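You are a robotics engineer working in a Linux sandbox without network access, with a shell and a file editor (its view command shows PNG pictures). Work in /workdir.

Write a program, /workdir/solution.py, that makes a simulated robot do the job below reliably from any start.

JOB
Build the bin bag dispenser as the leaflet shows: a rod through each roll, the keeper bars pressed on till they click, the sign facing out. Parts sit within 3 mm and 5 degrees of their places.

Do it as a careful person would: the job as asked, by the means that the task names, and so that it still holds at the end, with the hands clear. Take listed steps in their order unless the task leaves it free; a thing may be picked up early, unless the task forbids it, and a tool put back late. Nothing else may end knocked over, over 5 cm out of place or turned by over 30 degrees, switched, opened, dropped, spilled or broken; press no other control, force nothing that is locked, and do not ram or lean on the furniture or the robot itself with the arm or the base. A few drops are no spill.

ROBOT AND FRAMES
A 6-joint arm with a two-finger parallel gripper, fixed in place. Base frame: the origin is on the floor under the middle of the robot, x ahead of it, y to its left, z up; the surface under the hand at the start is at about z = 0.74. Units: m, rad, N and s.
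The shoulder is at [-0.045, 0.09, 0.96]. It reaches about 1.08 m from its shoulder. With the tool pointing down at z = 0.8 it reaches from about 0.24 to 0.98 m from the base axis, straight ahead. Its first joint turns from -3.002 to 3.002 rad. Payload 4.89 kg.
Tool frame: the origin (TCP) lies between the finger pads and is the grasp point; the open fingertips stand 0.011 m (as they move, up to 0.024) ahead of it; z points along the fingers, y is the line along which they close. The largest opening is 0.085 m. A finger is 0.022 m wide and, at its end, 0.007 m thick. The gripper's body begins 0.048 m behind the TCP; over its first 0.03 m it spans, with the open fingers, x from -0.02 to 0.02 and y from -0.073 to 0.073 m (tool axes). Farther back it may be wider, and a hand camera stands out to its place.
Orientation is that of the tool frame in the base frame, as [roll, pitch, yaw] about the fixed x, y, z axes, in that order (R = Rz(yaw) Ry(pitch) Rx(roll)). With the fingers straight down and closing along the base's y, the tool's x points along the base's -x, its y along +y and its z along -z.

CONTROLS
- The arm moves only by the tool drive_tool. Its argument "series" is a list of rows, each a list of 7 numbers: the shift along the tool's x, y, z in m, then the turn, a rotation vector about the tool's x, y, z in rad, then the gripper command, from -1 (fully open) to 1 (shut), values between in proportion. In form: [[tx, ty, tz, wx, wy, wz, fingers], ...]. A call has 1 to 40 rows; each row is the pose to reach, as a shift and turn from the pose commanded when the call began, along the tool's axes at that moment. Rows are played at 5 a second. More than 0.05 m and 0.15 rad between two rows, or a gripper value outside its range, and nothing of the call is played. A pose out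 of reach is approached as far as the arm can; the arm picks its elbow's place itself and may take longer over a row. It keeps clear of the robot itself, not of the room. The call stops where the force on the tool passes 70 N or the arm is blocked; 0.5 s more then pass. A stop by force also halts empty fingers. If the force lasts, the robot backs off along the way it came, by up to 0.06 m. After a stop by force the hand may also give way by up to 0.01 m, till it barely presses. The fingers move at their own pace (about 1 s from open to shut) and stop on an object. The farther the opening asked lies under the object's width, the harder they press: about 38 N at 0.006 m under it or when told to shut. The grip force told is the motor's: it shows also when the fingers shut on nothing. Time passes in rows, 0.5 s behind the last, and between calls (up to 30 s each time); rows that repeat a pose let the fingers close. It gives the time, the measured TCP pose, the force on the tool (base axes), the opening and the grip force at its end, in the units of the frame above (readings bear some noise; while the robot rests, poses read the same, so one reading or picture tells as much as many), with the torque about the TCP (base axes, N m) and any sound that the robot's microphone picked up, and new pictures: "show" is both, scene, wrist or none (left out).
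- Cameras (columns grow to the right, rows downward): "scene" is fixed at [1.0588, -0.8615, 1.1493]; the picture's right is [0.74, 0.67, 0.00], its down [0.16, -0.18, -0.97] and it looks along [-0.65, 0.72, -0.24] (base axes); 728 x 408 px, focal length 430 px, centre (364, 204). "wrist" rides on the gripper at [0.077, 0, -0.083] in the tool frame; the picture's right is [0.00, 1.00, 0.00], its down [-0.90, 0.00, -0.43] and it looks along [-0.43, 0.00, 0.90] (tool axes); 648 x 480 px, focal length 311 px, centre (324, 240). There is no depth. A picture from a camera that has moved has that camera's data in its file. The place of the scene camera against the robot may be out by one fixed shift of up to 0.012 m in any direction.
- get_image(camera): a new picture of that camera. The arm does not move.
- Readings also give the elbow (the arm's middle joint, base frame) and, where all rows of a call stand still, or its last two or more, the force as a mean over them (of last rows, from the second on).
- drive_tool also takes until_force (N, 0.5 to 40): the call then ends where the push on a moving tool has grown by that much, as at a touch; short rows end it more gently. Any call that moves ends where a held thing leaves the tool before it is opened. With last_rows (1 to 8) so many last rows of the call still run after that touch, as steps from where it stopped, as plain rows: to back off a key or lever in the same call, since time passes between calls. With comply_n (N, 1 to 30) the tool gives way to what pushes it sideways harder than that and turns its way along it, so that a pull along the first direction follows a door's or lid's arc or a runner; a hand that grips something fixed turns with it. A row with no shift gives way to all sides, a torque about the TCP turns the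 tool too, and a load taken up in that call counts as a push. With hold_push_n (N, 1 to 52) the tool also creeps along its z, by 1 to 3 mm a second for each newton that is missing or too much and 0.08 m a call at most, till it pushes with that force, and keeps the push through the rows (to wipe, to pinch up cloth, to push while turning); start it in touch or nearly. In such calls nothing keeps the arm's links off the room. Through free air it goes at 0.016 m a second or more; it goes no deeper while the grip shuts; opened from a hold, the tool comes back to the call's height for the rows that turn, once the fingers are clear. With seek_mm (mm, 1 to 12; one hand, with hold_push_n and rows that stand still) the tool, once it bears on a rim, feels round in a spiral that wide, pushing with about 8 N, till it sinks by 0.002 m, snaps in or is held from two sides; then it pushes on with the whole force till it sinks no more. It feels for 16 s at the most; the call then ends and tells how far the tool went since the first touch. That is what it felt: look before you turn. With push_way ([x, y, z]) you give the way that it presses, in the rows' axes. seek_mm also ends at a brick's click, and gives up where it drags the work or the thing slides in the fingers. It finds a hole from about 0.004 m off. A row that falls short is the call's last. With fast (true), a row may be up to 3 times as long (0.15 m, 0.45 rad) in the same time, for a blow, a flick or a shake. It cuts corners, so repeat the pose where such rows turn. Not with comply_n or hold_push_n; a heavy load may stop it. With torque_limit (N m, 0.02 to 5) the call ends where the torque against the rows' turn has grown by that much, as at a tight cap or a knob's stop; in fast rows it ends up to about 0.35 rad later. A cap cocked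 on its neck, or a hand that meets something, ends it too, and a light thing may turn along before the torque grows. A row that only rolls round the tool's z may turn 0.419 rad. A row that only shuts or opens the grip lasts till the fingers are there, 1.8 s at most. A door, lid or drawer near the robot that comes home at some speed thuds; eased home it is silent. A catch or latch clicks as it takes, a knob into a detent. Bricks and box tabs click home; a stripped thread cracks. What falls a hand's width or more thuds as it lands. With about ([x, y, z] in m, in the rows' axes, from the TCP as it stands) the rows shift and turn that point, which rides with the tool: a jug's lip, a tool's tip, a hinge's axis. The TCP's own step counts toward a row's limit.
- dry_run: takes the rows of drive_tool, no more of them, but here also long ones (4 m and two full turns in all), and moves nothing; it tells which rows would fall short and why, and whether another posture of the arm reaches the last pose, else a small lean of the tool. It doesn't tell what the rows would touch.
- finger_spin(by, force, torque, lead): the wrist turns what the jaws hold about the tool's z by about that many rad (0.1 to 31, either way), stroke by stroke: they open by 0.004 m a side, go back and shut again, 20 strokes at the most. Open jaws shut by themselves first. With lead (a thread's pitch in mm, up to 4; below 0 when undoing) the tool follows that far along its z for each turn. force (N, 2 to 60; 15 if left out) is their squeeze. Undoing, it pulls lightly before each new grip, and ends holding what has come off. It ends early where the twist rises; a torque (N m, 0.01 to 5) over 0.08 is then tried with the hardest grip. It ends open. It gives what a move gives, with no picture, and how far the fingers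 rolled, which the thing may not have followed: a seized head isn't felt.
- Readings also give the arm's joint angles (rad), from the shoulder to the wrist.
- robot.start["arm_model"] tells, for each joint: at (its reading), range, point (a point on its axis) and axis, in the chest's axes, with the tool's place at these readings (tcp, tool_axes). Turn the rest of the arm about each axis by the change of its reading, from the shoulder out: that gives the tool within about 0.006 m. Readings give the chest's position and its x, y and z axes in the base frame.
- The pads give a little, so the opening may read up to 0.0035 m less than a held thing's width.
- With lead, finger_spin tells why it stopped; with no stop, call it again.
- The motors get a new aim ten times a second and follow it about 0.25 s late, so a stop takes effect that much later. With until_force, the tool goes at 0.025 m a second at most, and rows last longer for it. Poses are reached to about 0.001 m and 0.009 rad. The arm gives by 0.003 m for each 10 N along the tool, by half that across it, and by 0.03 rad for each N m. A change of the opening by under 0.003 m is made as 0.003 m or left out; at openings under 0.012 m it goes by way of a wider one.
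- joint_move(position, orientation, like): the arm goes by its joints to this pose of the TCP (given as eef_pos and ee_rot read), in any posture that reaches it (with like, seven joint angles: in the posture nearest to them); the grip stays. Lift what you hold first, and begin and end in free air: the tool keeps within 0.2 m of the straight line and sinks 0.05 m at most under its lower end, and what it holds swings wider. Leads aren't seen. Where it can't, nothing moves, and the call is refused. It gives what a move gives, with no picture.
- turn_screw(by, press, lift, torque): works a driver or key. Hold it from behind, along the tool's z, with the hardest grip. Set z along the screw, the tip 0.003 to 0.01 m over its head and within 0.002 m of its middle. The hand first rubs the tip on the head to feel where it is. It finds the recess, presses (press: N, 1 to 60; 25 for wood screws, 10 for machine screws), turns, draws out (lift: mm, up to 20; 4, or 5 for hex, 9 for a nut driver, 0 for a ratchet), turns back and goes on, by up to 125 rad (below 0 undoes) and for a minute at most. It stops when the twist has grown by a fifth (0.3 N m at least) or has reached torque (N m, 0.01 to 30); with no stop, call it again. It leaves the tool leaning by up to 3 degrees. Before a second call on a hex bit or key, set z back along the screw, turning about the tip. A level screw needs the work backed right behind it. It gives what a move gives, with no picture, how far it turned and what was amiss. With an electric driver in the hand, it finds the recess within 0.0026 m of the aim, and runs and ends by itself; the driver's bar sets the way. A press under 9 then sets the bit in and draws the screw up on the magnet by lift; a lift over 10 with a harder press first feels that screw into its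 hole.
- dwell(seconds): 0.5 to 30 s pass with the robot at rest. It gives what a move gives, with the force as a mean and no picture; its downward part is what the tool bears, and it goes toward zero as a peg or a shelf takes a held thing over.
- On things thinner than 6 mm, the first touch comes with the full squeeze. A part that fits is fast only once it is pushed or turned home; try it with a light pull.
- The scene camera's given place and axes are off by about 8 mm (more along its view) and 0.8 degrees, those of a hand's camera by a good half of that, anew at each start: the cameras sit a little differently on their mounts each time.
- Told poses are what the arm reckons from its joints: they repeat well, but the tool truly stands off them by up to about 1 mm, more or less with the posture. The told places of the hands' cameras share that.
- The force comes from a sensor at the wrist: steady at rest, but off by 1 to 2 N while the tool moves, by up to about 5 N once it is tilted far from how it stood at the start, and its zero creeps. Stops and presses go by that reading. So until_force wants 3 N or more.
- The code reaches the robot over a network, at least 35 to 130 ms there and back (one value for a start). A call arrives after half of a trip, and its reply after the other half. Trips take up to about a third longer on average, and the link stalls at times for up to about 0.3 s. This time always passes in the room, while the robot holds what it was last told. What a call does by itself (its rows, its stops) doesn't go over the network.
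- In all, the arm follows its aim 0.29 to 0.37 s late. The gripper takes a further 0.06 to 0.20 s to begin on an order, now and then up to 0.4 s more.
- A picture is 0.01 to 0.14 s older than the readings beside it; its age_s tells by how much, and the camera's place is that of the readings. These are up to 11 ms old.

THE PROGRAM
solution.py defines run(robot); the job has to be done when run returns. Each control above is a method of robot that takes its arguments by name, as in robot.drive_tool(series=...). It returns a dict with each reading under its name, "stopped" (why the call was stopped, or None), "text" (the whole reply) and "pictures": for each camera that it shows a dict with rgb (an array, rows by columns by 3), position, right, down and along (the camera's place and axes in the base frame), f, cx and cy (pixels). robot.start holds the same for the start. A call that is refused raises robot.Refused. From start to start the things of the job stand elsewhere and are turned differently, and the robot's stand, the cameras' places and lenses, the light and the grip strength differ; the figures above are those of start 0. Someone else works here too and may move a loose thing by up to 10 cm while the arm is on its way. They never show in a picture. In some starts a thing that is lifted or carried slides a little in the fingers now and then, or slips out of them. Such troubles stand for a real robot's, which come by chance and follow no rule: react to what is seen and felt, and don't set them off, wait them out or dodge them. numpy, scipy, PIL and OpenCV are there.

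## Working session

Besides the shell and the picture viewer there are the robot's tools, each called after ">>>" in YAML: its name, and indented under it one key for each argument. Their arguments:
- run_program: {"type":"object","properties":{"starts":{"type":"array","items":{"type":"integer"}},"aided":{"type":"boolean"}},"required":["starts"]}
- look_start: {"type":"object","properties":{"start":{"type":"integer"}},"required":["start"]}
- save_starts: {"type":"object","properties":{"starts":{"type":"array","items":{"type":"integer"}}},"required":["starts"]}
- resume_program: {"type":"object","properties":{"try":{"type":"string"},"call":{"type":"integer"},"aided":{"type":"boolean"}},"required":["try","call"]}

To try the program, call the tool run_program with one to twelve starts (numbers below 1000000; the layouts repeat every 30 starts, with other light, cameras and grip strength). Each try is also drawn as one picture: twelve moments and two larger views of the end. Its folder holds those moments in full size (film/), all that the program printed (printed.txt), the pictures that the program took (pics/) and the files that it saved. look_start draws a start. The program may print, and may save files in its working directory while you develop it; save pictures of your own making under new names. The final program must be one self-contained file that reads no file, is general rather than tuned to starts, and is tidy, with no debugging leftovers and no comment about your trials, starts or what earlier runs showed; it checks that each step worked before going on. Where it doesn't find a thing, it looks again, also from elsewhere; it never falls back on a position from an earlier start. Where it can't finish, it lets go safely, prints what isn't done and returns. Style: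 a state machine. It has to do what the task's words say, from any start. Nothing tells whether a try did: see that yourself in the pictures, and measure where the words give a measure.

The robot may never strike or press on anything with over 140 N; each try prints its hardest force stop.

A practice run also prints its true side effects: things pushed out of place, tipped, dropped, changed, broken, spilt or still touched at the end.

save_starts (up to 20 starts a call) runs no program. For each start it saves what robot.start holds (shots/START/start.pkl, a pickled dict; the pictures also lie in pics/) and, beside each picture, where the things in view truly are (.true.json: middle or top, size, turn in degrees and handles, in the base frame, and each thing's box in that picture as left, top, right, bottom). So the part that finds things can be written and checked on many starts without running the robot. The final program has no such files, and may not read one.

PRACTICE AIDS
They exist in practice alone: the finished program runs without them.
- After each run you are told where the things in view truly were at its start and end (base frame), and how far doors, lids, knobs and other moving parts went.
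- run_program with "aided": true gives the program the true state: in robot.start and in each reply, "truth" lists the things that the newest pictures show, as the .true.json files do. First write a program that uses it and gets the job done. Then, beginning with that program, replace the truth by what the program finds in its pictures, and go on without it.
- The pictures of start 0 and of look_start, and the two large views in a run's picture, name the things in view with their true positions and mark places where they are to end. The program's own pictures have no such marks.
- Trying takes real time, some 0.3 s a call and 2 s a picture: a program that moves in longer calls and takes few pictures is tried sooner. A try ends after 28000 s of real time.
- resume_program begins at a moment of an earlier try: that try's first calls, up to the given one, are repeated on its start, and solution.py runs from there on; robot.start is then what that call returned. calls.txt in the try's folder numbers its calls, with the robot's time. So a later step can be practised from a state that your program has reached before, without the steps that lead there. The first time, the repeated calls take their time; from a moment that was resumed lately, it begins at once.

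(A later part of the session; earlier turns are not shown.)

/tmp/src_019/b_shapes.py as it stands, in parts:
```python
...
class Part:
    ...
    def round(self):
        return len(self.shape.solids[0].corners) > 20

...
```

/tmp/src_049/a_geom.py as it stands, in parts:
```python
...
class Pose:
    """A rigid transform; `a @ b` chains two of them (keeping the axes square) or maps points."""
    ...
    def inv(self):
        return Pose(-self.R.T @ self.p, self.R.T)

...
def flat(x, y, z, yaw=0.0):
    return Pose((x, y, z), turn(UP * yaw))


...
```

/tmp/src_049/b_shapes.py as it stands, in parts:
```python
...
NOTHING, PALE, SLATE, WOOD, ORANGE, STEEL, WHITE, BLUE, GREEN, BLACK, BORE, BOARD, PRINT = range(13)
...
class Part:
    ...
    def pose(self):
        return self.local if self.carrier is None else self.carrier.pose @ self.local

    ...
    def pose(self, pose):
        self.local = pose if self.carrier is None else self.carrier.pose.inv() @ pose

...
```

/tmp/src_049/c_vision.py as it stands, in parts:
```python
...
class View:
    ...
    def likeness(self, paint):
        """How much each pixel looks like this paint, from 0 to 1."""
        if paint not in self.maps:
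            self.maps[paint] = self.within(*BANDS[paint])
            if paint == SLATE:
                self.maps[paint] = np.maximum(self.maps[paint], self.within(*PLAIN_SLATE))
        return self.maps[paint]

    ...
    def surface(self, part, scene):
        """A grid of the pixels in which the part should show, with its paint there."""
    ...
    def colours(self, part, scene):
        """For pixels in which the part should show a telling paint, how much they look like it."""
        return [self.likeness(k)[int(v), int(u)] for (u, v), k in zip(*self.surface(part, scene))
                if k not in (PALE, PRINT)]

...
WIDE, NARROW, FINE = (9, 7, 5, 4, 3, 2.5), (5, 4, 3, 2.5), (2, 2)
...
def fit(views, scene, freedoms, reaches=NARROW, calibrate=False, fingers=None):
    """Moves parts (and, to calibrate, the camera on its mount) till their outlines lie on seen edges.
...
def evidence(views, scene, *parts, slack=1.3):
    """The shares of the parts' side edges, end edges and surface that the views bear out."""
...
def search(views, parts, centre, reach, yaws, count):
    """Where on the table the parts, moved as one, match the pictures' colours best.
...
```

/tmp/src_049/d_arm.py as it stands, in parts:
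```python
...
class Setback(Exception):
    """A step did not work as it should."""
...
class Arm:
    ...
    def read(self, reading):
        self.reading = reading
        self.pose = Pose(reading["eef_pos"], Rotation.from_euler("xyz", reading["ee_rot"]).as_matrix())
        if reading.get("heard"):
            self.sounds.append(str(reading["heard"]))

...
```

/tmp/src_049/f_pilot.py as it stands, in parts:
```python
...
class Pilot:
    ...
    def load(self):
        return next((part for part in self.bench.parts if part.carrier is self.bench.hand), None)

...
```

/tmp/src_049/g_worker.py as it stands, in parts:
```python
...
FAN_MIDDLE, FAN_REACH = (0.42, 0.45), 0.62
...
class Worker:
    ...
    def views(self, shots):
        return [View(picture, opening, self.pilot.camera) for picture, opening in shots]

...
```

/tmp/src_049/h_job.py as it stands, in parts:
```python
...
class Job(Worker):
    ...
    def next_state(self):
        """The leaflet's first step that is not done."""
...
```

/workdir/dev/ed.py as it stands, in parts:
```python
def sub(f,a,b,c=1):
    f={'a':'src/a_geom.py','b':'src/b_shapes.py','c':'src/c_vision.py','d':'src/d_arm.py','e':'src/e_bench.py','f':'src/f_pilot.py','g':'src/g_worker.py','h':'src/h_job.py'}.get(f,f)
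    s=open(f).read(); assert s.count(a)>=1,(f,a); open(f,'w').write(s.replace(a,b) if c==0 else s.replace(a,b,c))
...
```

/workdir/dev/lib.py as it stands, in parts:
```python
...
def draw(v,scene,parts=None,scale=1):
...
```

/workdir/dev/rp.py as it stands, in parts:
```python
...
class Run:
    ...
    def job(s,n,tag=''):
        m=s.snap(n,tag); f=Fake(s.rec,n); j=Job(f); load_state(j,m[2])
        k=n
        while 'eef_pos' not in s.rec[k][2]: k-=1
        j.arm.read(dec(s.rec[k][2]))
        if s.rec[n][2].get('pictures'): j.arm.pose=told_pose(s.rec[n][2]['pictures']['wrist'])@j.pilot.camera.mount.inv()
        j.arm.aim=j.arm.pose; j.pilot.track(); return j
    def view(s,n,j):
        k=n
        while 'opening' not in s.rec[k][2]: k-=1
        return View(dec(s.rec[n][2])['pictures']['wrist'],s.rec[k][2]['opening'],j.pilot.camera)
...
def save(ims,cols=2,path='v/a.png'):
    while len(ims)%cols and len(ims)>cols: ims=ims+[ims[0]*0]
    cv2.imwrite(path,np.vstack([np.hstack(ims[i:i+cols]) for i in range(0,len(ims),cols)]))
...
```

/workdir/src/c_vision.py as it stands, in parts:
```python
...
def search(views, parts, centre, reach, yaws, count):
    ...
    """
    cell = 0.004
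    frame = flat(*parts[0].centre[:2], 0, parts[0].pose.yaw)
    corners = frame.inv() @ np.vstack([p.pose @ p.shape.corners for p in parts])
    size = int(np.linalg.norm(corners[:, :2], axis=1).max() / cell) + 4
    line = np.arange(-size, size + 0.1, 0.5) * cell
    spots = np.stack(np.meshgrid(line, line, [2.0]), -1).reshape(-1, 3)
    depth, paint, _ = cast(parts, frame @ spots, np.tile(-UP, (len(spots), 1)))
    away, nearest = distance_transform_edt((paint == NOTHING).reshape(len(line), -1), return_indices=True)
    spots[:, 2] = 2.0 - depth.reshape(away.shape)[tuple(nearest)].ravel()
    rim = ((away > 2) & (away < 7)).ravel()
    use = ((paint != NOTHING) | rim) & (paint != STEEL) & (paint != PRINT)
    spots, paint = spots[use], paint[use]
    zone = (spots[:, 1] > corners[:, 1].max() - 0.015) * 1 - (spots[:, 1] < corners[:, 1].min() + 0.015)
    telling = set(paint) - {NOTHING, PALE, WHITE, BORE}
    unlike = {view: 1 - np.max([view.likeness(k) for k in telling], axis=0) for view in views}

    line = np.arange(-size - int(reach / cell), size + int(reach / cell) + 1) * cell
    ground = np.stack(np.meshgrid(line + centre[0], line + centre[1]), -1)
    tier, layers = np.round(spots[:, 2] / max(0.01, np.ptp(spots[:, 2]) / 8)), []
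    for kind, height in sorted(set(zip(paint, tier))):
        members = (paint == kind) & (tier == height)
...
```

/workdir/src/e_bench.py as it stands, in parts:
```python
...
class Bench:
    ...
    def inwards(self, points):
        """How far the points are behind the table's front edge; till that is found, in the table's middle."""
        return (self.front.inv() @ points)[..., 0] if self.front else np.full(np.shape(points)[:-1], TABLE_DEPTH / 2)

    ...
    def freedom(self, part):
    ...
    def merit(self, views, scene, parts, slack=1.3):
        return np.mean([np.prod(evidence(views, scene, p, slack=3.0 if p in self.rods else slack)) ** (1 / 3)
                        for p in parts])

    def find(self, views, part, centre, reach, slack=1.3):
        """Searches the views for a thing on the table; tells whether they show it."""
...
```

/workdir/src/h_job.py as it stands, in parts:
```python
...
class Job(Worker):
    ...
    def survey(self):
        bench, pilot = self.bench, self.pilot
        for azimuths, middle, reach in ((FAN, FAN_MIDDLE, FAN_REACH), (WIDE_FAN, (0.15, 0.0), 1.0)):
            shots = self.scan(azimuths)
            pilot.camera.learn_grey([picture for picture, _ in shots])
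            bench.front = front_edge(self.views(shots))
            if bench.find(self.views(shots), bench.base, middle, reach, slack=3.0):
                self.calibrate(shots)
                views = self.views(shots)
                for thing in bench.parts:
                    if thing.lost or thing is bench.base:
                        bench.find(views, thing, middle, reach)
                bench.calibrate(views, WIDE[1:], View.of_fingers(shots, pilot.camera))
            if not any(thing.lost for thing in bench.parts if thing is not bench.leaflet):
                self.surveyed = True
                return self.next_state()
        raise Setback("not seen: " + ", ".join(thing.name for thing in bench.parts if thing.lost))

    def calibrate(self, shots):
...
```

```bash
cd /workdir; cat src/g_worker.py
```

```text
# ---------------------------------------------------------------- handling parts

Grip = namedtuple("Grip", "pose opening")

HOVER = 0.06
FAN, WIDE_FAN = (5, 30, 55, 80), (-70, -45, -20, 5, 30, 55, 80, 105, 130)
FAN_MIDDLE, FAN_REACH = (0.42, 0.45), 0.62


class HemmedIn(Setback):
    """There is no room to take a part; `trouble(pose)` tells how hard that would be if it lay elsewhere."""

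    def __init__(self, part, trouble):
        super().__init__(f"there is no room to take the {part.name}")
        self.part, self.trouble = part, trouble


def near(a, b):
    return np.linalg.norm(a.p - b.p) < 0.008 and abs(a.R[:, 1] @ b.R[:, 1]) > 0.998


class Worker:
    """Finds, takes, carries and lets go of parts."""

    def __init__(self, robot):
        self.bench = Bench()
        self.pilot = Pilot(robot, self.bench)
        self.arm = self.pilot.arm
        self.slides = []         # from where, and which way, parts have been dragged

    # ------------------------------------------------------------ looking

    def scan(self, azimuths):
        """Pictures of the table from two rings of places round the robot."""
        poses = [Pose(level(azimuth) * radius + UP * (TABLE_Z + rise), hand_axes(azimuth, lean))
                 for way, radius, rise, lean in ((1, 0.54, 0.45, -0.15), (-1, 0.74, 0.42, 0.3))
                 for azimuth in np.radians(azimuths[::way])]
        return self.shots_from(poses)

    def shots_from(self, poses):
        reachable = map(self.pilot.kinematics.drawn_in, poses)
        return [(self.arm.picture(), self.arm.opening) for _ in self.pilot.tour(reachable)]

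    def views(self, shots):
        return [View(picture, opening, self.pilot.camera) for picture, opening in shots]

    def seek(self, thing, swing):
        """Looks for a lost thing round its last place, then all over the table; `swing` varies the views."""
        find = self.bench.find_again if thing.width else self.bench.find
        centre = thing.centre
        for distance, reach in ((0.4, 0.22), (0.52, 0.4)):
            views = [self.pilot.look() for _ in self.pilot.tour(self.pilot.ring(centre, distance, swing))]
            if len(views) > 1 and find(views, thing, centre, reach):
                return
        find(self.views(self.scan(np.add(FAN, 12 * swing))), thing, FAN_MIDDLE, FAN_REACH)

    def look(self):
        """A new view; gives up the step if it shows that something on the table has been moved."""
        view = self.pilot.look()
        gone = self.bench.gone(view)
        for thing in gone:
            self.bench.lose(thing)
        if gone:
            raise Setback("no longer in its place: " + ", ".join(thing.name for thing in gone))
        return view

    def locate(self, part, heading=None, distance=0.34, side=None):
        """Looks at a part from above and takes its place from the view, which it returns."""
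        bench = self.bench
        if not part.known:
            raise Setback(f"the {part.name} has not been found")
        if side is None and part.upended:
            side = self.near_face(part)
        chain, views = dict.fromkeys([bench.root(part), part]), []
        poses = self.pilot.viewpoints(part, distance, heading_of(part.centre) if heading is None else heading, side)
        if bench.root(part).carrier is bench.astray:        # its height is open, so it takes two views
            views = [self.look() for _ in islice(self.pilot.tour(poses[1:]), 1)]
        missing = None
        for _ in islice(self.pilot.tour(poses), 2):
            view = self.look()
            missing = next((p for p in chain if not bench.confirm(views + [view], p)), None)
            if missing is None:
                return view
        if missing is None:
            raise Setback(f"there is no way to look at the {part.name}")
        bench.lose(missing)
        raise Setback(f"the {missing.name} is not where it was")

    def near_face(self, part):
        """The normal of the face that a flat part turns to the robot."""
        return part.pose.R[:, 0] * math.copysign(1, (vec(0.3, 0.3, 1.0) - part.centre) @ part.pose.R[:, 0])

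    # ------------------------------------------------------------ taking

    @staticmethod
    def short_of(part, pose, distance):
        """Where the open hand is before it comes to a grip: above it, or behind it if a flat part stands on end."""
        return pose.moved(-distance * pose.R[:, 2]) if part.upended else raised(pose, distance)

    def best_grip(self, part, grips, onward):
        """The grip that is easiest both to take and, by `onward(part in hand)`, to go on with, after its trouble."""
        def trouble(grip):
            in_hand, group = self.squared(part, grip.pose.inv() @ part.pose), self.bench.group(part)
            approach = [self.short_of(part, grip.pose, by) for by in (0, 0.015, 0.03)]
            own = self.pilot.trouble(approach, grip.opening, group)
            if own < math.inf:
                own = max(own, self.pilot.trouble([grip.pose], part.width_along(in_hand.R[1]), group))
            return own + onward(in_hand) if own < math.inf else own

        return cheapest([(cost, grip) for cost, grip in grips if grip.pose.R[2, 2] < -0.25], trouble)

    def choose_grip(self, part, grips, onward):
        def trouble_at(pose):
            part.pose = pose
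            moved = [(cost, Grip(pose @ start.inv() @ grip.pose, grip.opening)) for cost, grip in grips]
            least, part.pose = self.best_grip(part, moved, onward)[0], start
            return least

        start, (_, grip) = part.pose, self.best_grip(part, grips, onward)
        if grip is None:
            raise HemmedIn(part, trouble_at)
        return grip

    def above(self, pose, height):
        return self.pilot.kinematics.drawn_in(raised(pose, height))

    def hover(self, part, grip):
        """Brings the open hand over a part, and makes sure that the part has not been moved meanwhile."""
        bench, located = self.bench, part.pose
        for second_try in (False, True):
            self.pilot.travel(self.pilot.kinematics.drawn_in(self.short_of(part, grip.pose, HOVER)), grip.opening)
            view = self.look()
            root = bench.root(part)
            sharp = bench.confirm([view], root) if root in bench.rods else bench.confirm_as_one(view, root)
            seen = evidence([view], bench.scene, part, slack=4.0)
            if seen.colour > 0.5 and (second_try or sharp and seen.sides > 0.4) and near(part.pose, located):
                return
            self.locate(part)
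            if not near(part.pose, located):
                break
        raise Setback(f"the {part.name} is not under the hand")

    def grasp(self, part, grip):
        """Comes down on a part that has been located and shuts the fingers on it."""
        arm, on_part = self.arm, part.pose.inv() @ grip.pose
        self.hover(part, grip)
        goal = grip.pose.moved((part.pose @ on_part).p - grip.pose.p) if part.round else part.pose @ on_part
        arm.move(self.short_of(part, goal, 0.03))
        if not arm.feel(goal, 7):
            self.pilot.mishaps.append(goal)
            raise Setback(f"the fingers met something on the way down to the {part.name}")
        arm.grip(0.0)
        self.pilot.track()
        if not self.holds(part):
            self.bench.lose(part)
            raise Setback(f"the fingers did not shut on the {part.name}")

    def take(self, part, grip):
        self.grasp(part, grip)
        part.berths = [(part.carrier, part.local)]
        part.put_on(self.bench.hand)
        part.local = self.squared(part, part.local)
        self.withdraw()
        self.measure_load(self.pilot.look())

    @staticmethod
    def squared(part, in_hand):
        """The pose of a part in the hand once the pads have lined it up between them."""
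        R, middle = in_hand.R, part.shape.middle
        grip_point = vec(middle[0], in_hand.inv().p[1], middle[2])
        for axis in [1] if part.round else np.argsort(np.abs(R[1]))[:2]:
            R = turn(np.cross(R[:, axis], unit(R[:, axis] * (1, 0, 1)))) @ R
        return Pose((in_hand @ grip_point) * (1, 0, 1) - R @ grip_point, R)

    def spanned(self, part):
        """The width of a part between the pads."""
        return part.width_along(self.bench.hand.pose.R[:, 1] @ part.pose.R)

    def holds(self, part):
        return -0.0036 < self.arm.opening - self.spanned(part) < 0.003

    def measure_load(self, view):
        """Takes from the view how the held part sits in the fingers."""
        part = self.pilot.load
        if not self.holds(part):
            raise Setback(f"the {part.name} has slipped out")
        if not self.bench.confirm_held(view, part):
            raise Setback(f"the {part.name} sits askew in the fingers")

    # ------------------------------------------------------------ sliding

    def presses(self, part):
        """The (cost, grip) pairs that set the fingertips on top of a lying part, astride it if it is round."""
        frame, opening, presses = upright(Pose(part.centre, part.pose.R)), 0.55 * part.width * part.round, []
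        for along in vec(0, 0.4, -0.4, 0.8, -0.8) * part.shape.half[1]:
            height = 0.1 - cast([part], frame @ (0, along, 0.1), -frame.R[:, 2:].T)[0][0] - 0.15 * opening
            presses += [(30 * abs(along) + 3 * abs(lean) + 3 * abs(tilt),
                         Grip(straddle(frame @ Pose(height * UP), along, 0, opening, way, lean, tilt), opening))
                        for way, lean, tilt in product(BOTH_WAYS, (0, 0.4, -0.4, 0.8, -0.8), (0, 0.3, -0.3))]
        return presses

    def choose_slide(self, part, trouble_at):
        """The level shift after which a part can be had, and how to press on it for that."""
        bench, start, presses = self.bench, part.pose, self.presses(part)
        group, lying = bench.group(part), part.lying(bench.table.pose.p[2])

        def gaps(pose):
            part.pose = pose.moved(0.002 * UP)
            return np.array([part.gap(other, 0.002) for other in bench.scene if other not in group])

        def easiest_press(shift):
            return cheapest(presses, lambda press: self.pilot.trouble(
                [raised(press.pose, 0.03)] + [press.pose.moved(s * shift) for s in (0, 0.5, 1)], press.opening, group))

        def trouble(shift):
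            squeeze = max((tight - gaps(start.moved(s * shift))).max() for s in np.linspace(0.1, 1, 10))
            if squeeze > 0.004 or bench.inwards(start @ part.shape.middle + shift) < 0.05:
                return math.inf
            end = (lying if gaps(lying.moved(shift)).min() > 0 else start).moved(shift)      # it drops off its prop
            tried = sum(math.dist(start.p, at) < 0.015 and unit(shift) @ way > 0.8 for at, way in self.slides)
            risk = 1500 * max(squeeze, 0) + 5 * max(map(bench.over_edge, end @ part.shape.corners[::7])) + 10 * tried
            return risk + easiest_press(shift)[0] + trouble_at(end)

        tight, swings = gaps(start), np.radians([*range(0, 360, 30), -8, 8, 172, 188]) + heading_of(start.R[:, 1])
        _, shift = cheapest([(40 * length, length * level(swing))
                             for length, swing in product((0.03, 0.06, 0.1, 0.14, 0.18), swings)], trouble)
        part.pose = start
        if shift is None:
            raise Setback(f"there is no way to slide the {part.name} clear")
        return shift, easiest_press(shift)[1]

    def slide(self, part, shift, press):
        """Drags a part along under the pressed fingertips; how far it has followed them has to be seen."""
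        arm = self.arm
        self.hover(part, press)
        self.slides.append((part.pose.p, unit(shift)))
        if arm.feel(raised(press.pose, -0.012), 5):
            raise Setback(f"the {part.name} is not felt under the fingers")
        arm.follow([arm.aim] * 6 + steps(straight(arm.aim, arm.aim.moved(shift)), 0.005),
                   hold_push_n=7, push_way=(-UP @ arm.aim.R).tolist())
        arm.aim = arm.pose
        part.pose, part.tumbled = part.pose.moved(shift), True
        self.bench.lose(part)
        self.withdraw()

    # ------------------------------------------------------------ putting down

    def choose_place(self, in_hand, places, opening, ignore):
        """Of (cost, pose) pairs for a held part, the one that is easiest for the hand, with its trouble."""
        def trouble(place):
            tool = place @ in_hand.inv()
            return self.pilot.trouble([tool, raised(tool, 0.015), raised(tool, 0.035)], opening, ignore)

        return cheapest(places, trouble)

    def bring(self, holder, places, opening, heights):
        """Brings the held part over its place on the holder, looking at both from each of the heights.

        `places` gives the (cost, pose) pairs to choose from. Returns the tool pose that puts the part there.
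        """
        bench, part, root = self.bench, self.pilot.load, self.bench.root(holder)
        for just_located in (False, True, True):
            _, place = self.choose_place(part.local, places(), opening, bench.group(part))
            if place is None or not holder.known:
                raise Setback(f"there is no room to put the {part.name} down")
            on_holder = holder.pose.inv() @ place
            part.berths[1:] = [(holder, on_holder)]
            for height in heights:
                self.pilot.travel(self.above(holder.pose @ on_holder @ part.local.inv(), height))
                view, before = self.pilot.look(), holder.centre
                self.measure_load(view)
                there = bench.confirm_as_one(view, root)
                if not there and (just_located or height < heights[0]):          # the load may hide most of it
                    there = sum(0.8 - alike for p in bench.group(root) for alike in view.colours(p, bench.scene)) < 40
                if not there or np.linalg.norm(holder.centre - before) > 0.01:
                    self.locate(root)
                    break
            else:
                return holder.pose @ on_holder @ part.local.inv()
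        raise Setback(f"the {holder.name} cannot be made out under the {part.name}")

    def let_go(self, carrier, opening, pose=None):
        """Opens the fingers and draws them clear; the part is then on the carrier."""
        self.pilot.track()
        self.pilot.load.put_on(carrier, pose)
        self.arm.grip(opening)
        self.withdraw()

    def withdraw(self):
        here = self.arm.aim
        self.arm.move(raised(here, 0.03), 0.012, rest=0)
        self.arm.move(self.above(here, HOVER))
        self.pilot.track()

    def free_places(self, part, middle, tilts):
        """The (cost, pose) pairs of a part that lies free on the table near a point, for these (cost, tilt) pairs."""
        bench, before, places = self.bench, part.local, []
        group = bench.group(part)
        pairs, shifts = list(product(group, (p for p in bench.scene if p not in group))), (0, 0.08, -0.08, 0.16, -0.16)
        for x, y, yaw in product(shifts, shifts, np.radians(np.arange(0, 360, 30))):
            spot = flat(middle[0] + x, middle[1] + y, bench.table.pose.p[2] + 0.004, yaw)
            poses = [resting(part.shape, tilted(spot, tilt) @ Pose(-part.shape.middle), spot.p[2]) for _, tilt in tilts]
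            part.pose = poses[0]
            corners = part.pose @ part.shape.corners
            if bench.inwards(corners).min() > 0.01 and all(p.gap(other, 0.02) > 0.015 for p, other in pairs):
                risk = 10 * math.hypot(x, y) + 10 * max(map(bench.over_edge, corners))
                places += [(risk + cost, pose) for (cost, _), pose in zip(tilts, poses)]
        part.local = before
        return places

    def set_down(self, places, opening):
        """Lowers the held part at one of the places till it touches, and lets go; where it then lies has to be seen."""
        part = self.pilot.load
        _, place = self.choose_place(part.local, places, opening, self.bench.group(part))
        if place is None:
            raise Setback(f"there is no room to put the {part.name} down")
        goal = place @ part.local.inv()
        self.pilot.travel(self.above(goal, 0.05))
        if self.arm.feel(goal.moved(0.004 * UP), 4, 0.003):
            self.arm.feel(goal.moved(-0.008 * UP), 3, 0.001)
        self.let_go(self.bench.astray, opening)
        part.lost = True

    def put_back(self):
        """Sets the held part down where it was taken from or, failing that, on the table."""
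        part = self.pilot.load
        carrier, local = part.berths[0]
        berth = carrier.pose @ local
        tilts = [(0, tilt) for tilt in np.radians(np.arange(0, 360, 15 if part.round else 360))]
        places = [(way < 0, tilted(turned_round(berth, way), tilt)) for way, (_, tilt) in product(BOTH_WAYS, tilts)]
        places += [(20 + cost, pose) for cost, pose in self.free_places(part, berth.p, tilts)]
        self.set_down(places, self.spanned(part) + 0.01)
```

```bash
cd /workdir; cat > /tmp/lf2.py <<'EOF'
import sys,time
sys.argv=sys.argv[:1]+[]
exec(open('dev/rp.py').read())
def survey_views(r,j,n):
    return [r.view(k,j) for k in range(1,n+1) if r.rec[k][2].get('pictures')]
ims=[]
for name in ('49_216','49_224','49_227','49_213'):
    r=Run(name)
    n=[m[0] for m in r.models if 'find leaflet' in m[1]][0]
    j=r.job(n,'find leaflet'); b=j.bench; views=survey_views(r,j,n)
    t=[t for k in range(n+1) for t in (r.rec[k][2].get('truth') or []) if t['name']=='dispenser leaflet'][0]
    L=b.leaflet; L.lost=False
    L.pose=flat(*t['centre'][:2],b.table.pose.p[2],math.radians(t['yaw']))@Pose((0,-0.0965,0))
    print(name,'inwards',b.inwards(L.pose.p).round(3),'front yaw',round(math.degrees(b.front.yaw)),t['yaw'],'rel base',(b.base.pose.inv()@L.pose.p).round(3))
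    sc=[len(v.surface(L,b.scene)[0]) for v in views]
    print(sc,[round(float(np.mean(v.colours(L,b.scene) or [0])),2) for v in views])
    for k in np.argsort(sc)[::-1][:2]:
        v=views[k]
        im=draw(v,[L],scale=1); lk=(np.dstack([v.likeness(BOARD)]*3)*255).astype(np.uint8)
        ims+= [cv2.resize(im,(432,320)),cv2.resize(lk,(432,320))]
save(ims,4)
EOF
python /tmp/lf2.py; ls runs/*/rec.pkl | wc -l
```

```text
49_216 inwards 0.338 front yaw 46 -45.0 rel base [-0.105  0.147  0.   ]
[1256, 3372, 4218, 2820, 4066, 10322, 5871, 0, 6270, 5121, 5299, 917] [0.64, 0.71, 0.8, 0.7, 0.8, 0.76, 0.78, 0.0, 0.75, 0.75, 0.68, 0.63]
49_224 inwards 0.389 front yaw 45 -46.0 rel base [-0.174  0.008  0.   ]
[1544, 2081, 1807, 1449, 194, 7237, 8345, 1821, 6494, 4715, 6595, 1880] [0.7, 0.7, 0.78, 0.8, 0.77, 0.72, 0.8, 0.69, 0.65, 0.74, 0.71, 0.67]
49_227 inwards 0.367 front yaw 45 -43.0 rel base [-0.021  0.197  0.   ]
[821, 1196, 1960, 1000, 2345, 6089, 5773, 19, 6019, 4702, 6501, 1842] [0.65, 0.62, 0.72, 0.66, 0.78, 0.77, 0.74, 0.31, 0.66, 0.66, 0.72, 0.67]
49_213 inwards 0.405 front yaw 46 -46.0 rel base [-0.019  0.166  0.   ]
[480, 1094, 1837, 855, 2415, 5744, 5240, 0, 6167, 5236, 5866, 2487] [0.6, 0.74, 0.71, 0.63, 0.8, 0.75, 0.76, 0.0, 0.73, 0.74, 0.72, 0.62]
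142
```

View /workdir/v/a.png

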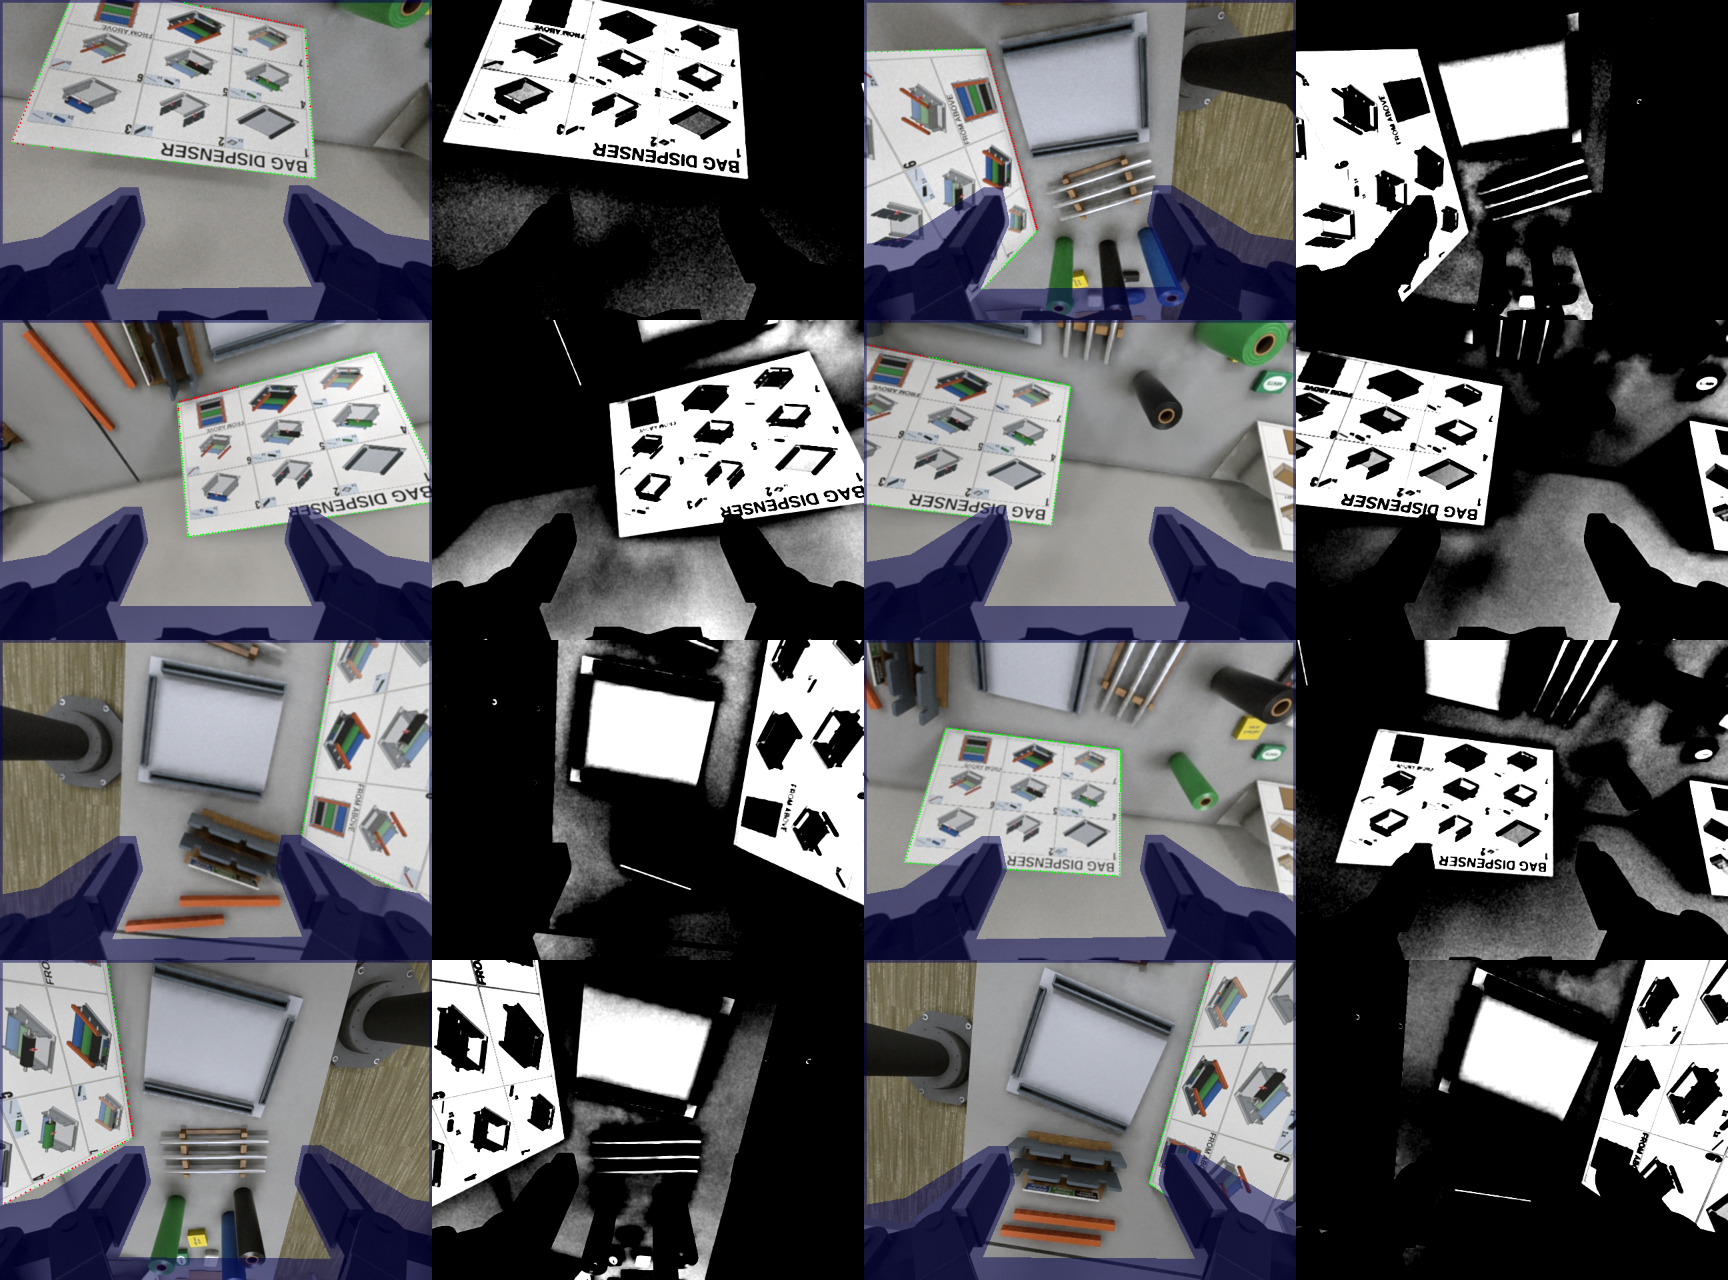

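```bash
cd /workdir; cat > /tmp/mv.py <<'EOF'
import pickle,glob,numpy as np
for f in sorted(glob.glob('runs/*/rec.pkl')):
    try: rec,_=pickle.load(open(f,'rb'))
    except Exception as e: continue
    last={}
    out=[]
    for n,(name,kw,l) in enumerate(rec):
        for t in l.get('truth') or []:
            if t['name'] in('dispenser leaflet','dispenser base','plate rack','rod rest'):
                k=t['name']
                if k in last and np.linalg.norm(np.subtract(t['centre'],last[k][1]['centre']))>0.02:
                    out.append((k,last[k][0],n,np.subtract(t['centre'],last[k][1]['centre']).round(3).tolist(),t['yaw']-last[k][1]['yaw']))
                last[k]=(n,t)
    if out: print(f.split('/')[1],out)
EOF
python /tmp/mv.py; dev/lg 49_216 95 120 | cut -c1-170; ALL=1 dev/lg 49_216 108 113 | cut -c1-200
```

```text
026_start5 [('plate rack', 184, 185, [0.023, 0.02, 0.0], -2.0)]
046_start202 [('rod rest', 178, 179, [-0.042, -0.01, 0.0], -22.0)]
049_start216 [('dispenser leaflet', 111, 112, [-0.089, 0.043, 0.0], 1.0), ('dispenser leaflet', 600, 601, [-0.066, 0.005, 0.0], 21.0), ('dispenser leaflet', 670, 671, [-0.035, -0.018, 0.0], 5.0)]
049_start224 [('plate rack', 153, 154, [0.025, 0.001, 0.0], -5.0)]
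049_start231 [('plate rack', 461, 462, [-0.025, -0.04, 0.0], 1.0)]
  one#97 rod rest True [0.7, 0.57, 0.95] err [-1.2, -0.1, 0.5] tilt 0
    .99 t=220.6 8r 7 [0.2143, 0.473, 0.7737] F[0.8, -0.3, -0.3] o=0.0224
  load#103 rod 81/100/99 [-17.2, 0.3, 27.2] pitch 23.1 slope 2.1 err [-0.4, 1.9, -3.8] tilt 90
  seen#105 plate rack True 94/93/79 err [-0.0, 0.4, 0.5] tilt 0
  seen#105 blue roll True 97/97/89 err [-0.5, 0.6, 0.3] tilt 90
  gone ['base']
!! no longer in its place: base
== SEEK 111 t 241.0 cpu 57
  find#119 base True 85/79/84 [0.392 0.363 0.753]
== THREAD 119 t 262.6 cpu 59
  seen#121 plate rack True 94/96/76 err [0.2, 0.5, 0.5] tilt 0
  seen#121 blue roll True 95/98/86 err [-0.2, 0.7, 0.3] tilt 90
    .109 t=239.4 3r  [0.7032, 0.373, 0.8298] F[-0.2, 0.5, -0.8] o=0.0116
    .110 t=241.0 4r  [0.7068, 0.3687, 0.8593] F[-0.3, 0.2, -0.6] o=0.0116
== SEEK 111 t 241.0 cpu 57
    .112 t=246.4 16r  [0.3241, 0.4259, 1.0512] F[0.0, 0.2, -1.2] o=0.0116
```

```bash
cd /workdir; python - <<'EOF'
import pickle,numpy as np
rec,_=pickle.load(open('runs/049_start216/rec.pkl','rb'))
for n in range(100,122):
    name,kw,l=rec[n]
    ts={t['name']:t for t in l.get('truth') or []}
    print(n,name,l.get('t'),l.get('eef_pos'),l.get('stopped'),[ (ts[k]['centre'],ts[k]['yaw']) for k in ('dispenser leaflet','dispenser base') if k in ts])
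EOF
python dev/rp.py 49_216 105 108 111 113
```

```text
100 drive_tool 222.2 [0.2143, 0.473, 0.7736] None [([0.489, 0.619, 0.873], -45.0), ([0.391, 0.363, 0.752], -42.0)]
101 drive_tool 223.6 [0.2144, 0.4728, 0.8038] None [([0.489, 0.619, 0.873], -45.0), ([0.391, 0.363, 0.752], -42.0)]
102 drive_tool 225.3 [0.2143, 0.4731, 0.8335] None [([0.489, 0.619, 0.873], -45.0), ([0.391, 0.363, 0.752], -42.0)]
103 get_image None None None [([0.489, 0.619, 0.873], -45.0), ([0.391, 0.363, 0.752], -42.0)]
104 drive_tool 231.2 [0.563, 0.1879, 1.0277] None [([0.391, 0.363, 0.752], -42.0)]
105 get_image None None None [([0.391, 0.363, 0.752], -42.0)]
106 drive_tool 236.4 [0.7047, 0.3809, 0.8004] None [([0.489, 0.619, 0.873], -45.0), ([0.391, 0.363, 0.752], -42.0)]
107 drive_tool 237.8 [0.6998, 0.3766, 0.8] None [([0.489, 0.619, 0.873], -45.0), ([0.391, 0.363, 0.752], -42.0)]
108 get_image None None None [([0.489, 0.619, 0.873], -45.0), ([0.391, 0.363, 0.752], -42.0)]
109 drive_tool 239.4 [0.7032, 0.373, 0.8298] None [([0.489, 0.619, 0.873], -45.0), ([0.391, 0.363, 0.752], -42.0)]
110 drive_tool 241.0 [0.7068, 0.3687, 0.8593] None [([0.489, 0.619, 0.873], -45.0), ([0.391, 0.363, 0.752], -42.0)]
111 get_image None None None [([0.489, 0.619, 0.873], -45.0), ([0.391, 0.363, 0.752], -42.0)]
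112 drive_tool 246.4 [0.3241, 0.4259, 1.0512] None [([0.4, 0.662, 0.873], -44.0), ([0.391, 0.363, 0.752], -42.0)]
113 get_image None None None [([0.4, 0.662, 0.873], -44.0), ([0.391, 0.363, 0.752], -42.0)]
114 drive_tool 250.4 [0.3699, 0.3539, 1.0509] None [([0.4, 0.662, 0.873], -44.0), ([0.391, 0.363, 0.752], -42.0)]
115 get_image None None None [([0.4, 0.662, 0.873], -44.0), ([0.391, 0.363, 0.752], -42.0)]
116 drive_tool 254.0 [0.4505, 0.2916, 1.0506] None [([0.4, 0.662, 0.873], -44.0), ([0.391, 0.363, 0.752], -42.0)]
117 get_image None None None [([0.4, 0.662, 0.873], -44.0), ([0.391, 0.363, 0.752], -42.0)]
118 drive_tool 262.6 [0.4527, 0.4195, 1.0504] None [([0.4, 0.662, 0.873], -44.0), ([0.391, 0.363, 0.752], -42.0)]
119 get_image None None None [([0.4, 0.662, 0.873], -44.0), ([0.391, 0.363, 0.752], -42.0)]
120 drive_tool 268.6 [0.563, 0.1877, 1.0285] None [([0.391, 0.363, 0.752], -42.0)]
121 get_image None None None [([0.391, 0.363, 0.752], -42.0)]
```

View /workdir/v/a.png

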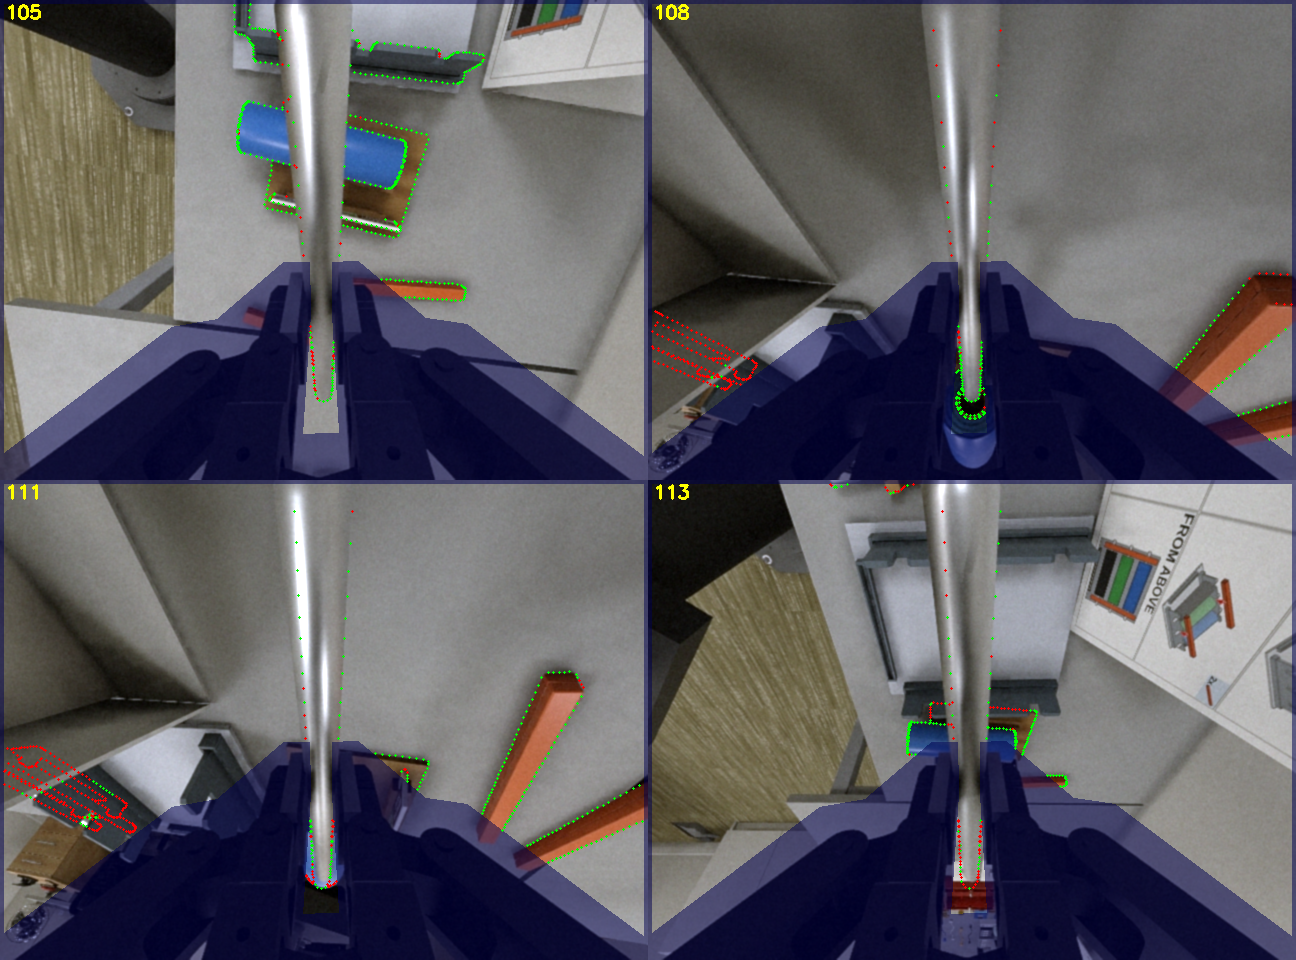

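```bash
cd /workdir; cat > /tmp/e.py <<'EOF'
exec(open('dev/ed.py').read())
sub('c','''    away, nearest = distance_transform_edt((paint == NOTHING)''','''    paint[paint == PRINT] = NOTHING
    ends = spots[paint != NOTHING, 1]
    away, nearest = distance_transform_edt((paint == NOTHING)''')
sub('c',"    use = ((paint != NOTHING) | rim) & (paint != STEEL) & (paint != PRINT)\n","    use = ((paint != NOTHING) | rim) & (paint != STEEL)\n")
sub('c',"zone = (spots[:, 1] > corners[:, 1].max() - 0.015) * 1 - (spots[:, 1] < corners[:, 1].min() + 0.015)","zone = (spots[:, 1] > ends.max() - 0.014) * 1 - (spots[:, 1] < ends.min() + 0.014)")
sub('h','''            if not any(thing.lost for thing in bench.parts if thing is not bench.leaflet):
                self.surveyed = True
                return self.next_state()
        raise Setback("not seen: " + ", ".join(thing.name for thing in bench.parts if thing.lost))
''','''            if not any(thing.lost for thing in bench.parts):
                break
        if missing := [thing.name for thing in bench.parts if thing.lost and thing is not bench.leaflet]:
            raise Setback("not seen: " + ", ".join(missing))
        self.surveyed = True
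        return self.next_state()
''')
EOF
python /tmp/e.py; cat dev/lib.py | head -20; grep -n "PRINT" src/b_shapes.py
cat > /tmp/lf3.py <<'EOF'
import sys,time
part=int(sys.argv[1]); sys.argv=sys.argv[:1]
exec(open('dev/rp.py').read())
seen={}
for d in sorted(glob.glob('runs/*/rec.pkl'))[::-1]:
    a,s=d.split('/')[1].split('_start'); a=int(a); s=int(s)
    if a>=18: seen.setdefault(s%30,[]).append(f'{a}_{s}')
names=['28_22','49_216','49_224']+[v[0] for k,v in sorted(seen.items())]
for name in list(dict.fromkeys(names))[part::2]:
  try:
    r=Run(name)
    ns=[m[0] for m in r.models if 'find leaflet' in m[1]]
    if not ns: print(name,'no survey'); continue
    n=ns[0]
    j=r.job(n,'find leaflet'); b=j.bench; views=[r.view(k,j) for k in range(1,n+1) if r.rec[k][2].get('pictures')]
    t=[t for k in range(n+1) for t in (r.rec[k][2].get('truth') or []) if t['name']=='dispenser leaflet'][0]
    L=b.leaflet; L.lost=True; L.local=Pose(); 
    ok=b.find(views,L,FAN_MIDDLE,FAN_REACH)
    print(name,ok,((L.pose@(0,0.0965,0.1325)-t['centre'])*1000).round(),round(math.degrees(L.pose.yaw)-t['yaw']),round(b.merit(views,b.scene,[L]),2) if ok else '',flush=True)
  except Exception as e: print(name,'ERR',repr(e))
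EOF
(python /tmp/lf3.py 0 > /tmp/o0 &  python /tmp/lf3.py 1 > /tmp/o1; wait); cat /tmp/o0 /tmp/o1
```

```text
import sys,pickle,time,os
sys.path.insert(0,'dev')
for f in sorted(os.listdir('src')):
    if f.endswith('.py'): exec(compile(open(f'src/{f}').read(),f'src/{f}','exec'))
from lay2 import load
from mont import mont
STARTS=(1,2,5,8,9,13,15,17,19,23,27,28)
def pose_of(l): return Pose(l['eef_pos'],Rotation.from_euler('xyz',l['ee_rot']).as_matrix())
def view_of(l,cam): return View(l['pictures']['wrist'],l['opening'],cam)
def camera_of(log):
    cam=Camera(log[0]['pictures']['wrist'],pose_of(log[0])); cam.learn_grey([l['pictures']['wrist'] for l in log]); return cam
def u8(v): return np.clip(v.rgb[:,:,::-1]*150,0,255).astype(np.uint8)
def truth_of(s,log):
    T=[]
    for l in log+[{'truth':load(s)}]:
        for t in l['truth']:
            if not any(u['name']==t['name'] and np.linalg.norm(vec(*u['centre'])-t['centre'])<0.01 for u in T): T.append(t)
    return T
NAMES={'base':'dispenser base','leaflet':'dispenser leaflet','sign':'colour sign','blue roll':'blue bag roll','green roll':'green bag roll','black roll':'black bag roll'}
def err(part,T):
4:NOTHING, PALE, SLATE, WOOD, ORANGE, STEEL, WHITE, BLUE, GREEN, BLACK, BORE, BOARD, PRINT = range(13)
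155:                  box((-0.00205, -0.002), span(0.0725), (0.002, SIGN_H - 0.002), PRINT)])
191:                  Solid([(0.01, 0), (0.19, 0), (0.15, 0.245)], 0, *span(0.1), PRINT)])
204:        solids.append(Solid(outline, 0, *span(half), PRINT))
205:        solids.append(Solid([(-y, z) for y, z in reversed(outline)], 0, *span(half), PRINT))
206:    solids.append(box(span(0.02), span(0.03), (-0.078, -0.05), PRINT))
207:    solids.append(barrel(0.042, -0.24, -0.078, PRINT, 12, axis=2))
208:    solids.append(box((-0.059, -0.03), span(0.024), (-0.13, -0.084), PRINT))
209:    solids.append(box((0.04, 0.102), span(0.022), (-0.122, -0.082), PRINT))
221:                   Solid(outline, 1, *sorted((s * (inner + 0.002), s * (inner + 0.007))), PRINT),
222:                   box(span(0.02), (s * (inner - 0.01), s * (inner + 0.01)), (-0.06, tip - 0.034), PRINT)]
28_22 False [-562. -484.   -5.] 48 
49_224 True [1. 1. 0.] 0 0.76
46_181 True [ 2. -0. -0.] 0 0.76
49_213 True [-0.  1.  0.] 0 0.8
35_125 True [ 2.  1. -0.] 0 0.76
35_128 True [2. 2. 0.] 0 0.8
26_10 True [ 1.  1. -0.] 1 0.74
27_12 True [-1. -1.  0.] 0 0.78
34_135 True [2. 1. 0.] 0 0.77
49_227 True [ 1.  1. -1.] 0 0.78
46_199 True [-0.  2. -0.] 0 0.78
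49_231 True [ 2.  0. -0.] 0 0.77
41_23 no survey
40_25 no survey
35_147 True [1. 0. 1.] 0 0.8
49_239 True [-0.  1.  0.] -1 0.85
49_216 True [2. 1. 0.] 0 0.7
27_0 True [1. 2. 0.] 0 0.75
29_2 True [ 2. -0. -0.] 0 0.87
30_4 no survey
46_187 True [-0.  3.  0.] 0 0.76
35_129 True [ 3. -0.  0.] 0 0.73
35_131 True [1. 0. 0.] 0 0.79
46_193 True [ 2.  0. -1.] 0 0.8
34_136 True [1. 1. 1.] 0 0.77
34_138 True [ 2.  0. -0.] 0 0.78
44_20 no survey
47_202 no survey
45_24 no survey
43_26 no survey
48_208 no survey
```

```bash
cd /workdir; cat > /tmp/lf4.py <<'EOF'
import sys,time
sys.argv=sys.argv[:1]+[]
exec(open('dev/rp.py').read())
ims=[]
for name in ('28_22',):
    r=Run(name)
    n=[m[0] for m in r.models if 'find leaflet' in m[1]][0]
    j=r.job(n,'find leaflet'); b=j.bench; views=[r.view(k,j) for k in range(1,n+1) if r.rec[k][2].get('pictures')]
    t=[t for k in range(n+1) for t in (r.rec[k][2].get('truth') or []) if t['name']=='dispenser leaflet'][0]
    print(name,n,len(views),t['centre'],t['yaw'],b.leaflet.lost)
    L=b.leaflet; L.lost=True; L.local=Pose(); start=L.pose
    others=[p for p in b.scene if p is not L]
    ms=search(views,[L],FAN_MIDDLE,FAN_REACH,np.radians(np.arange(0,360,4)),16)
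    for m in ms[:4]:
        L.pose=m@start
        gap=min((L.gap(o,0.0),o.name) for o in others)
        c=L.pose@(0,0.0965,0.1325); y0=L.pose.yaw
        fit(views,others+[L],[b.freedom(L)],WIDE)
        print(c.round(3),round(math.degrees(y0)),gap,'->',(L.pose@(0,0.0965,0.1325)).round(3),round(math.degrees(L.pose.yaw)),min((round(L.gap(o,0.0),4),o.name) for o in others),np.round(evidence(views,others+[L],L),2))
    L.lost=False
    L.pose=flat(*t['centre'][:2],b.table.pose.p[2],math.radians(t['yaw']))@Pose((0,-0.0965,0))
    print(np.round(evidence(views,b.scene,L),2),min((round(L.gap(o,0.0),4),o.name) for o in others))
    sc=[len(v.surface(L,b.scene)[0]) for v in views]
    for k in np.argsort(sc)[::-1][:4]:
        v=views[k]
        im=draw(v,[L],scale=1); lk=(np.dstack([v.likeness(BOARD)]*3)*255).astype(np.uint8)
        ims+= [cv2.resize(im,(324,240)),cv2.resize(lk,(324,240))]
save(ims,4)
EOF
python /tmp/lf4.py
```

```text
28_22 24 12 [0.562, 0.581, 0.873] -48.0 True
[0.557 0.583 0.868] -48 (0.0, 'base') -> [0.559 0.582 0.868] -48 (0.0, 'base') [0.37 0.61 0.73]
[0.517 0.627 0.868] -48 (0.0, 'base') -> [0.514 0.631 0.868] -47 (0.0, 'base') [0.14 0.46 0.65]
[0.601 0.535 0.868] -48 (0.0, 'base') -> [0.603 0.534 0.868] -47 (0.0, 'base') [0.08 0.54 0.61]
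[0.493 0.655 0.868] -48 (0.0, 'base') -> [0.487 0.661 0.868] -47 (0.0, 'base') [0.23 0.44 0.63]
[0.27 0.54 0.73] (0.0, 'base')
```

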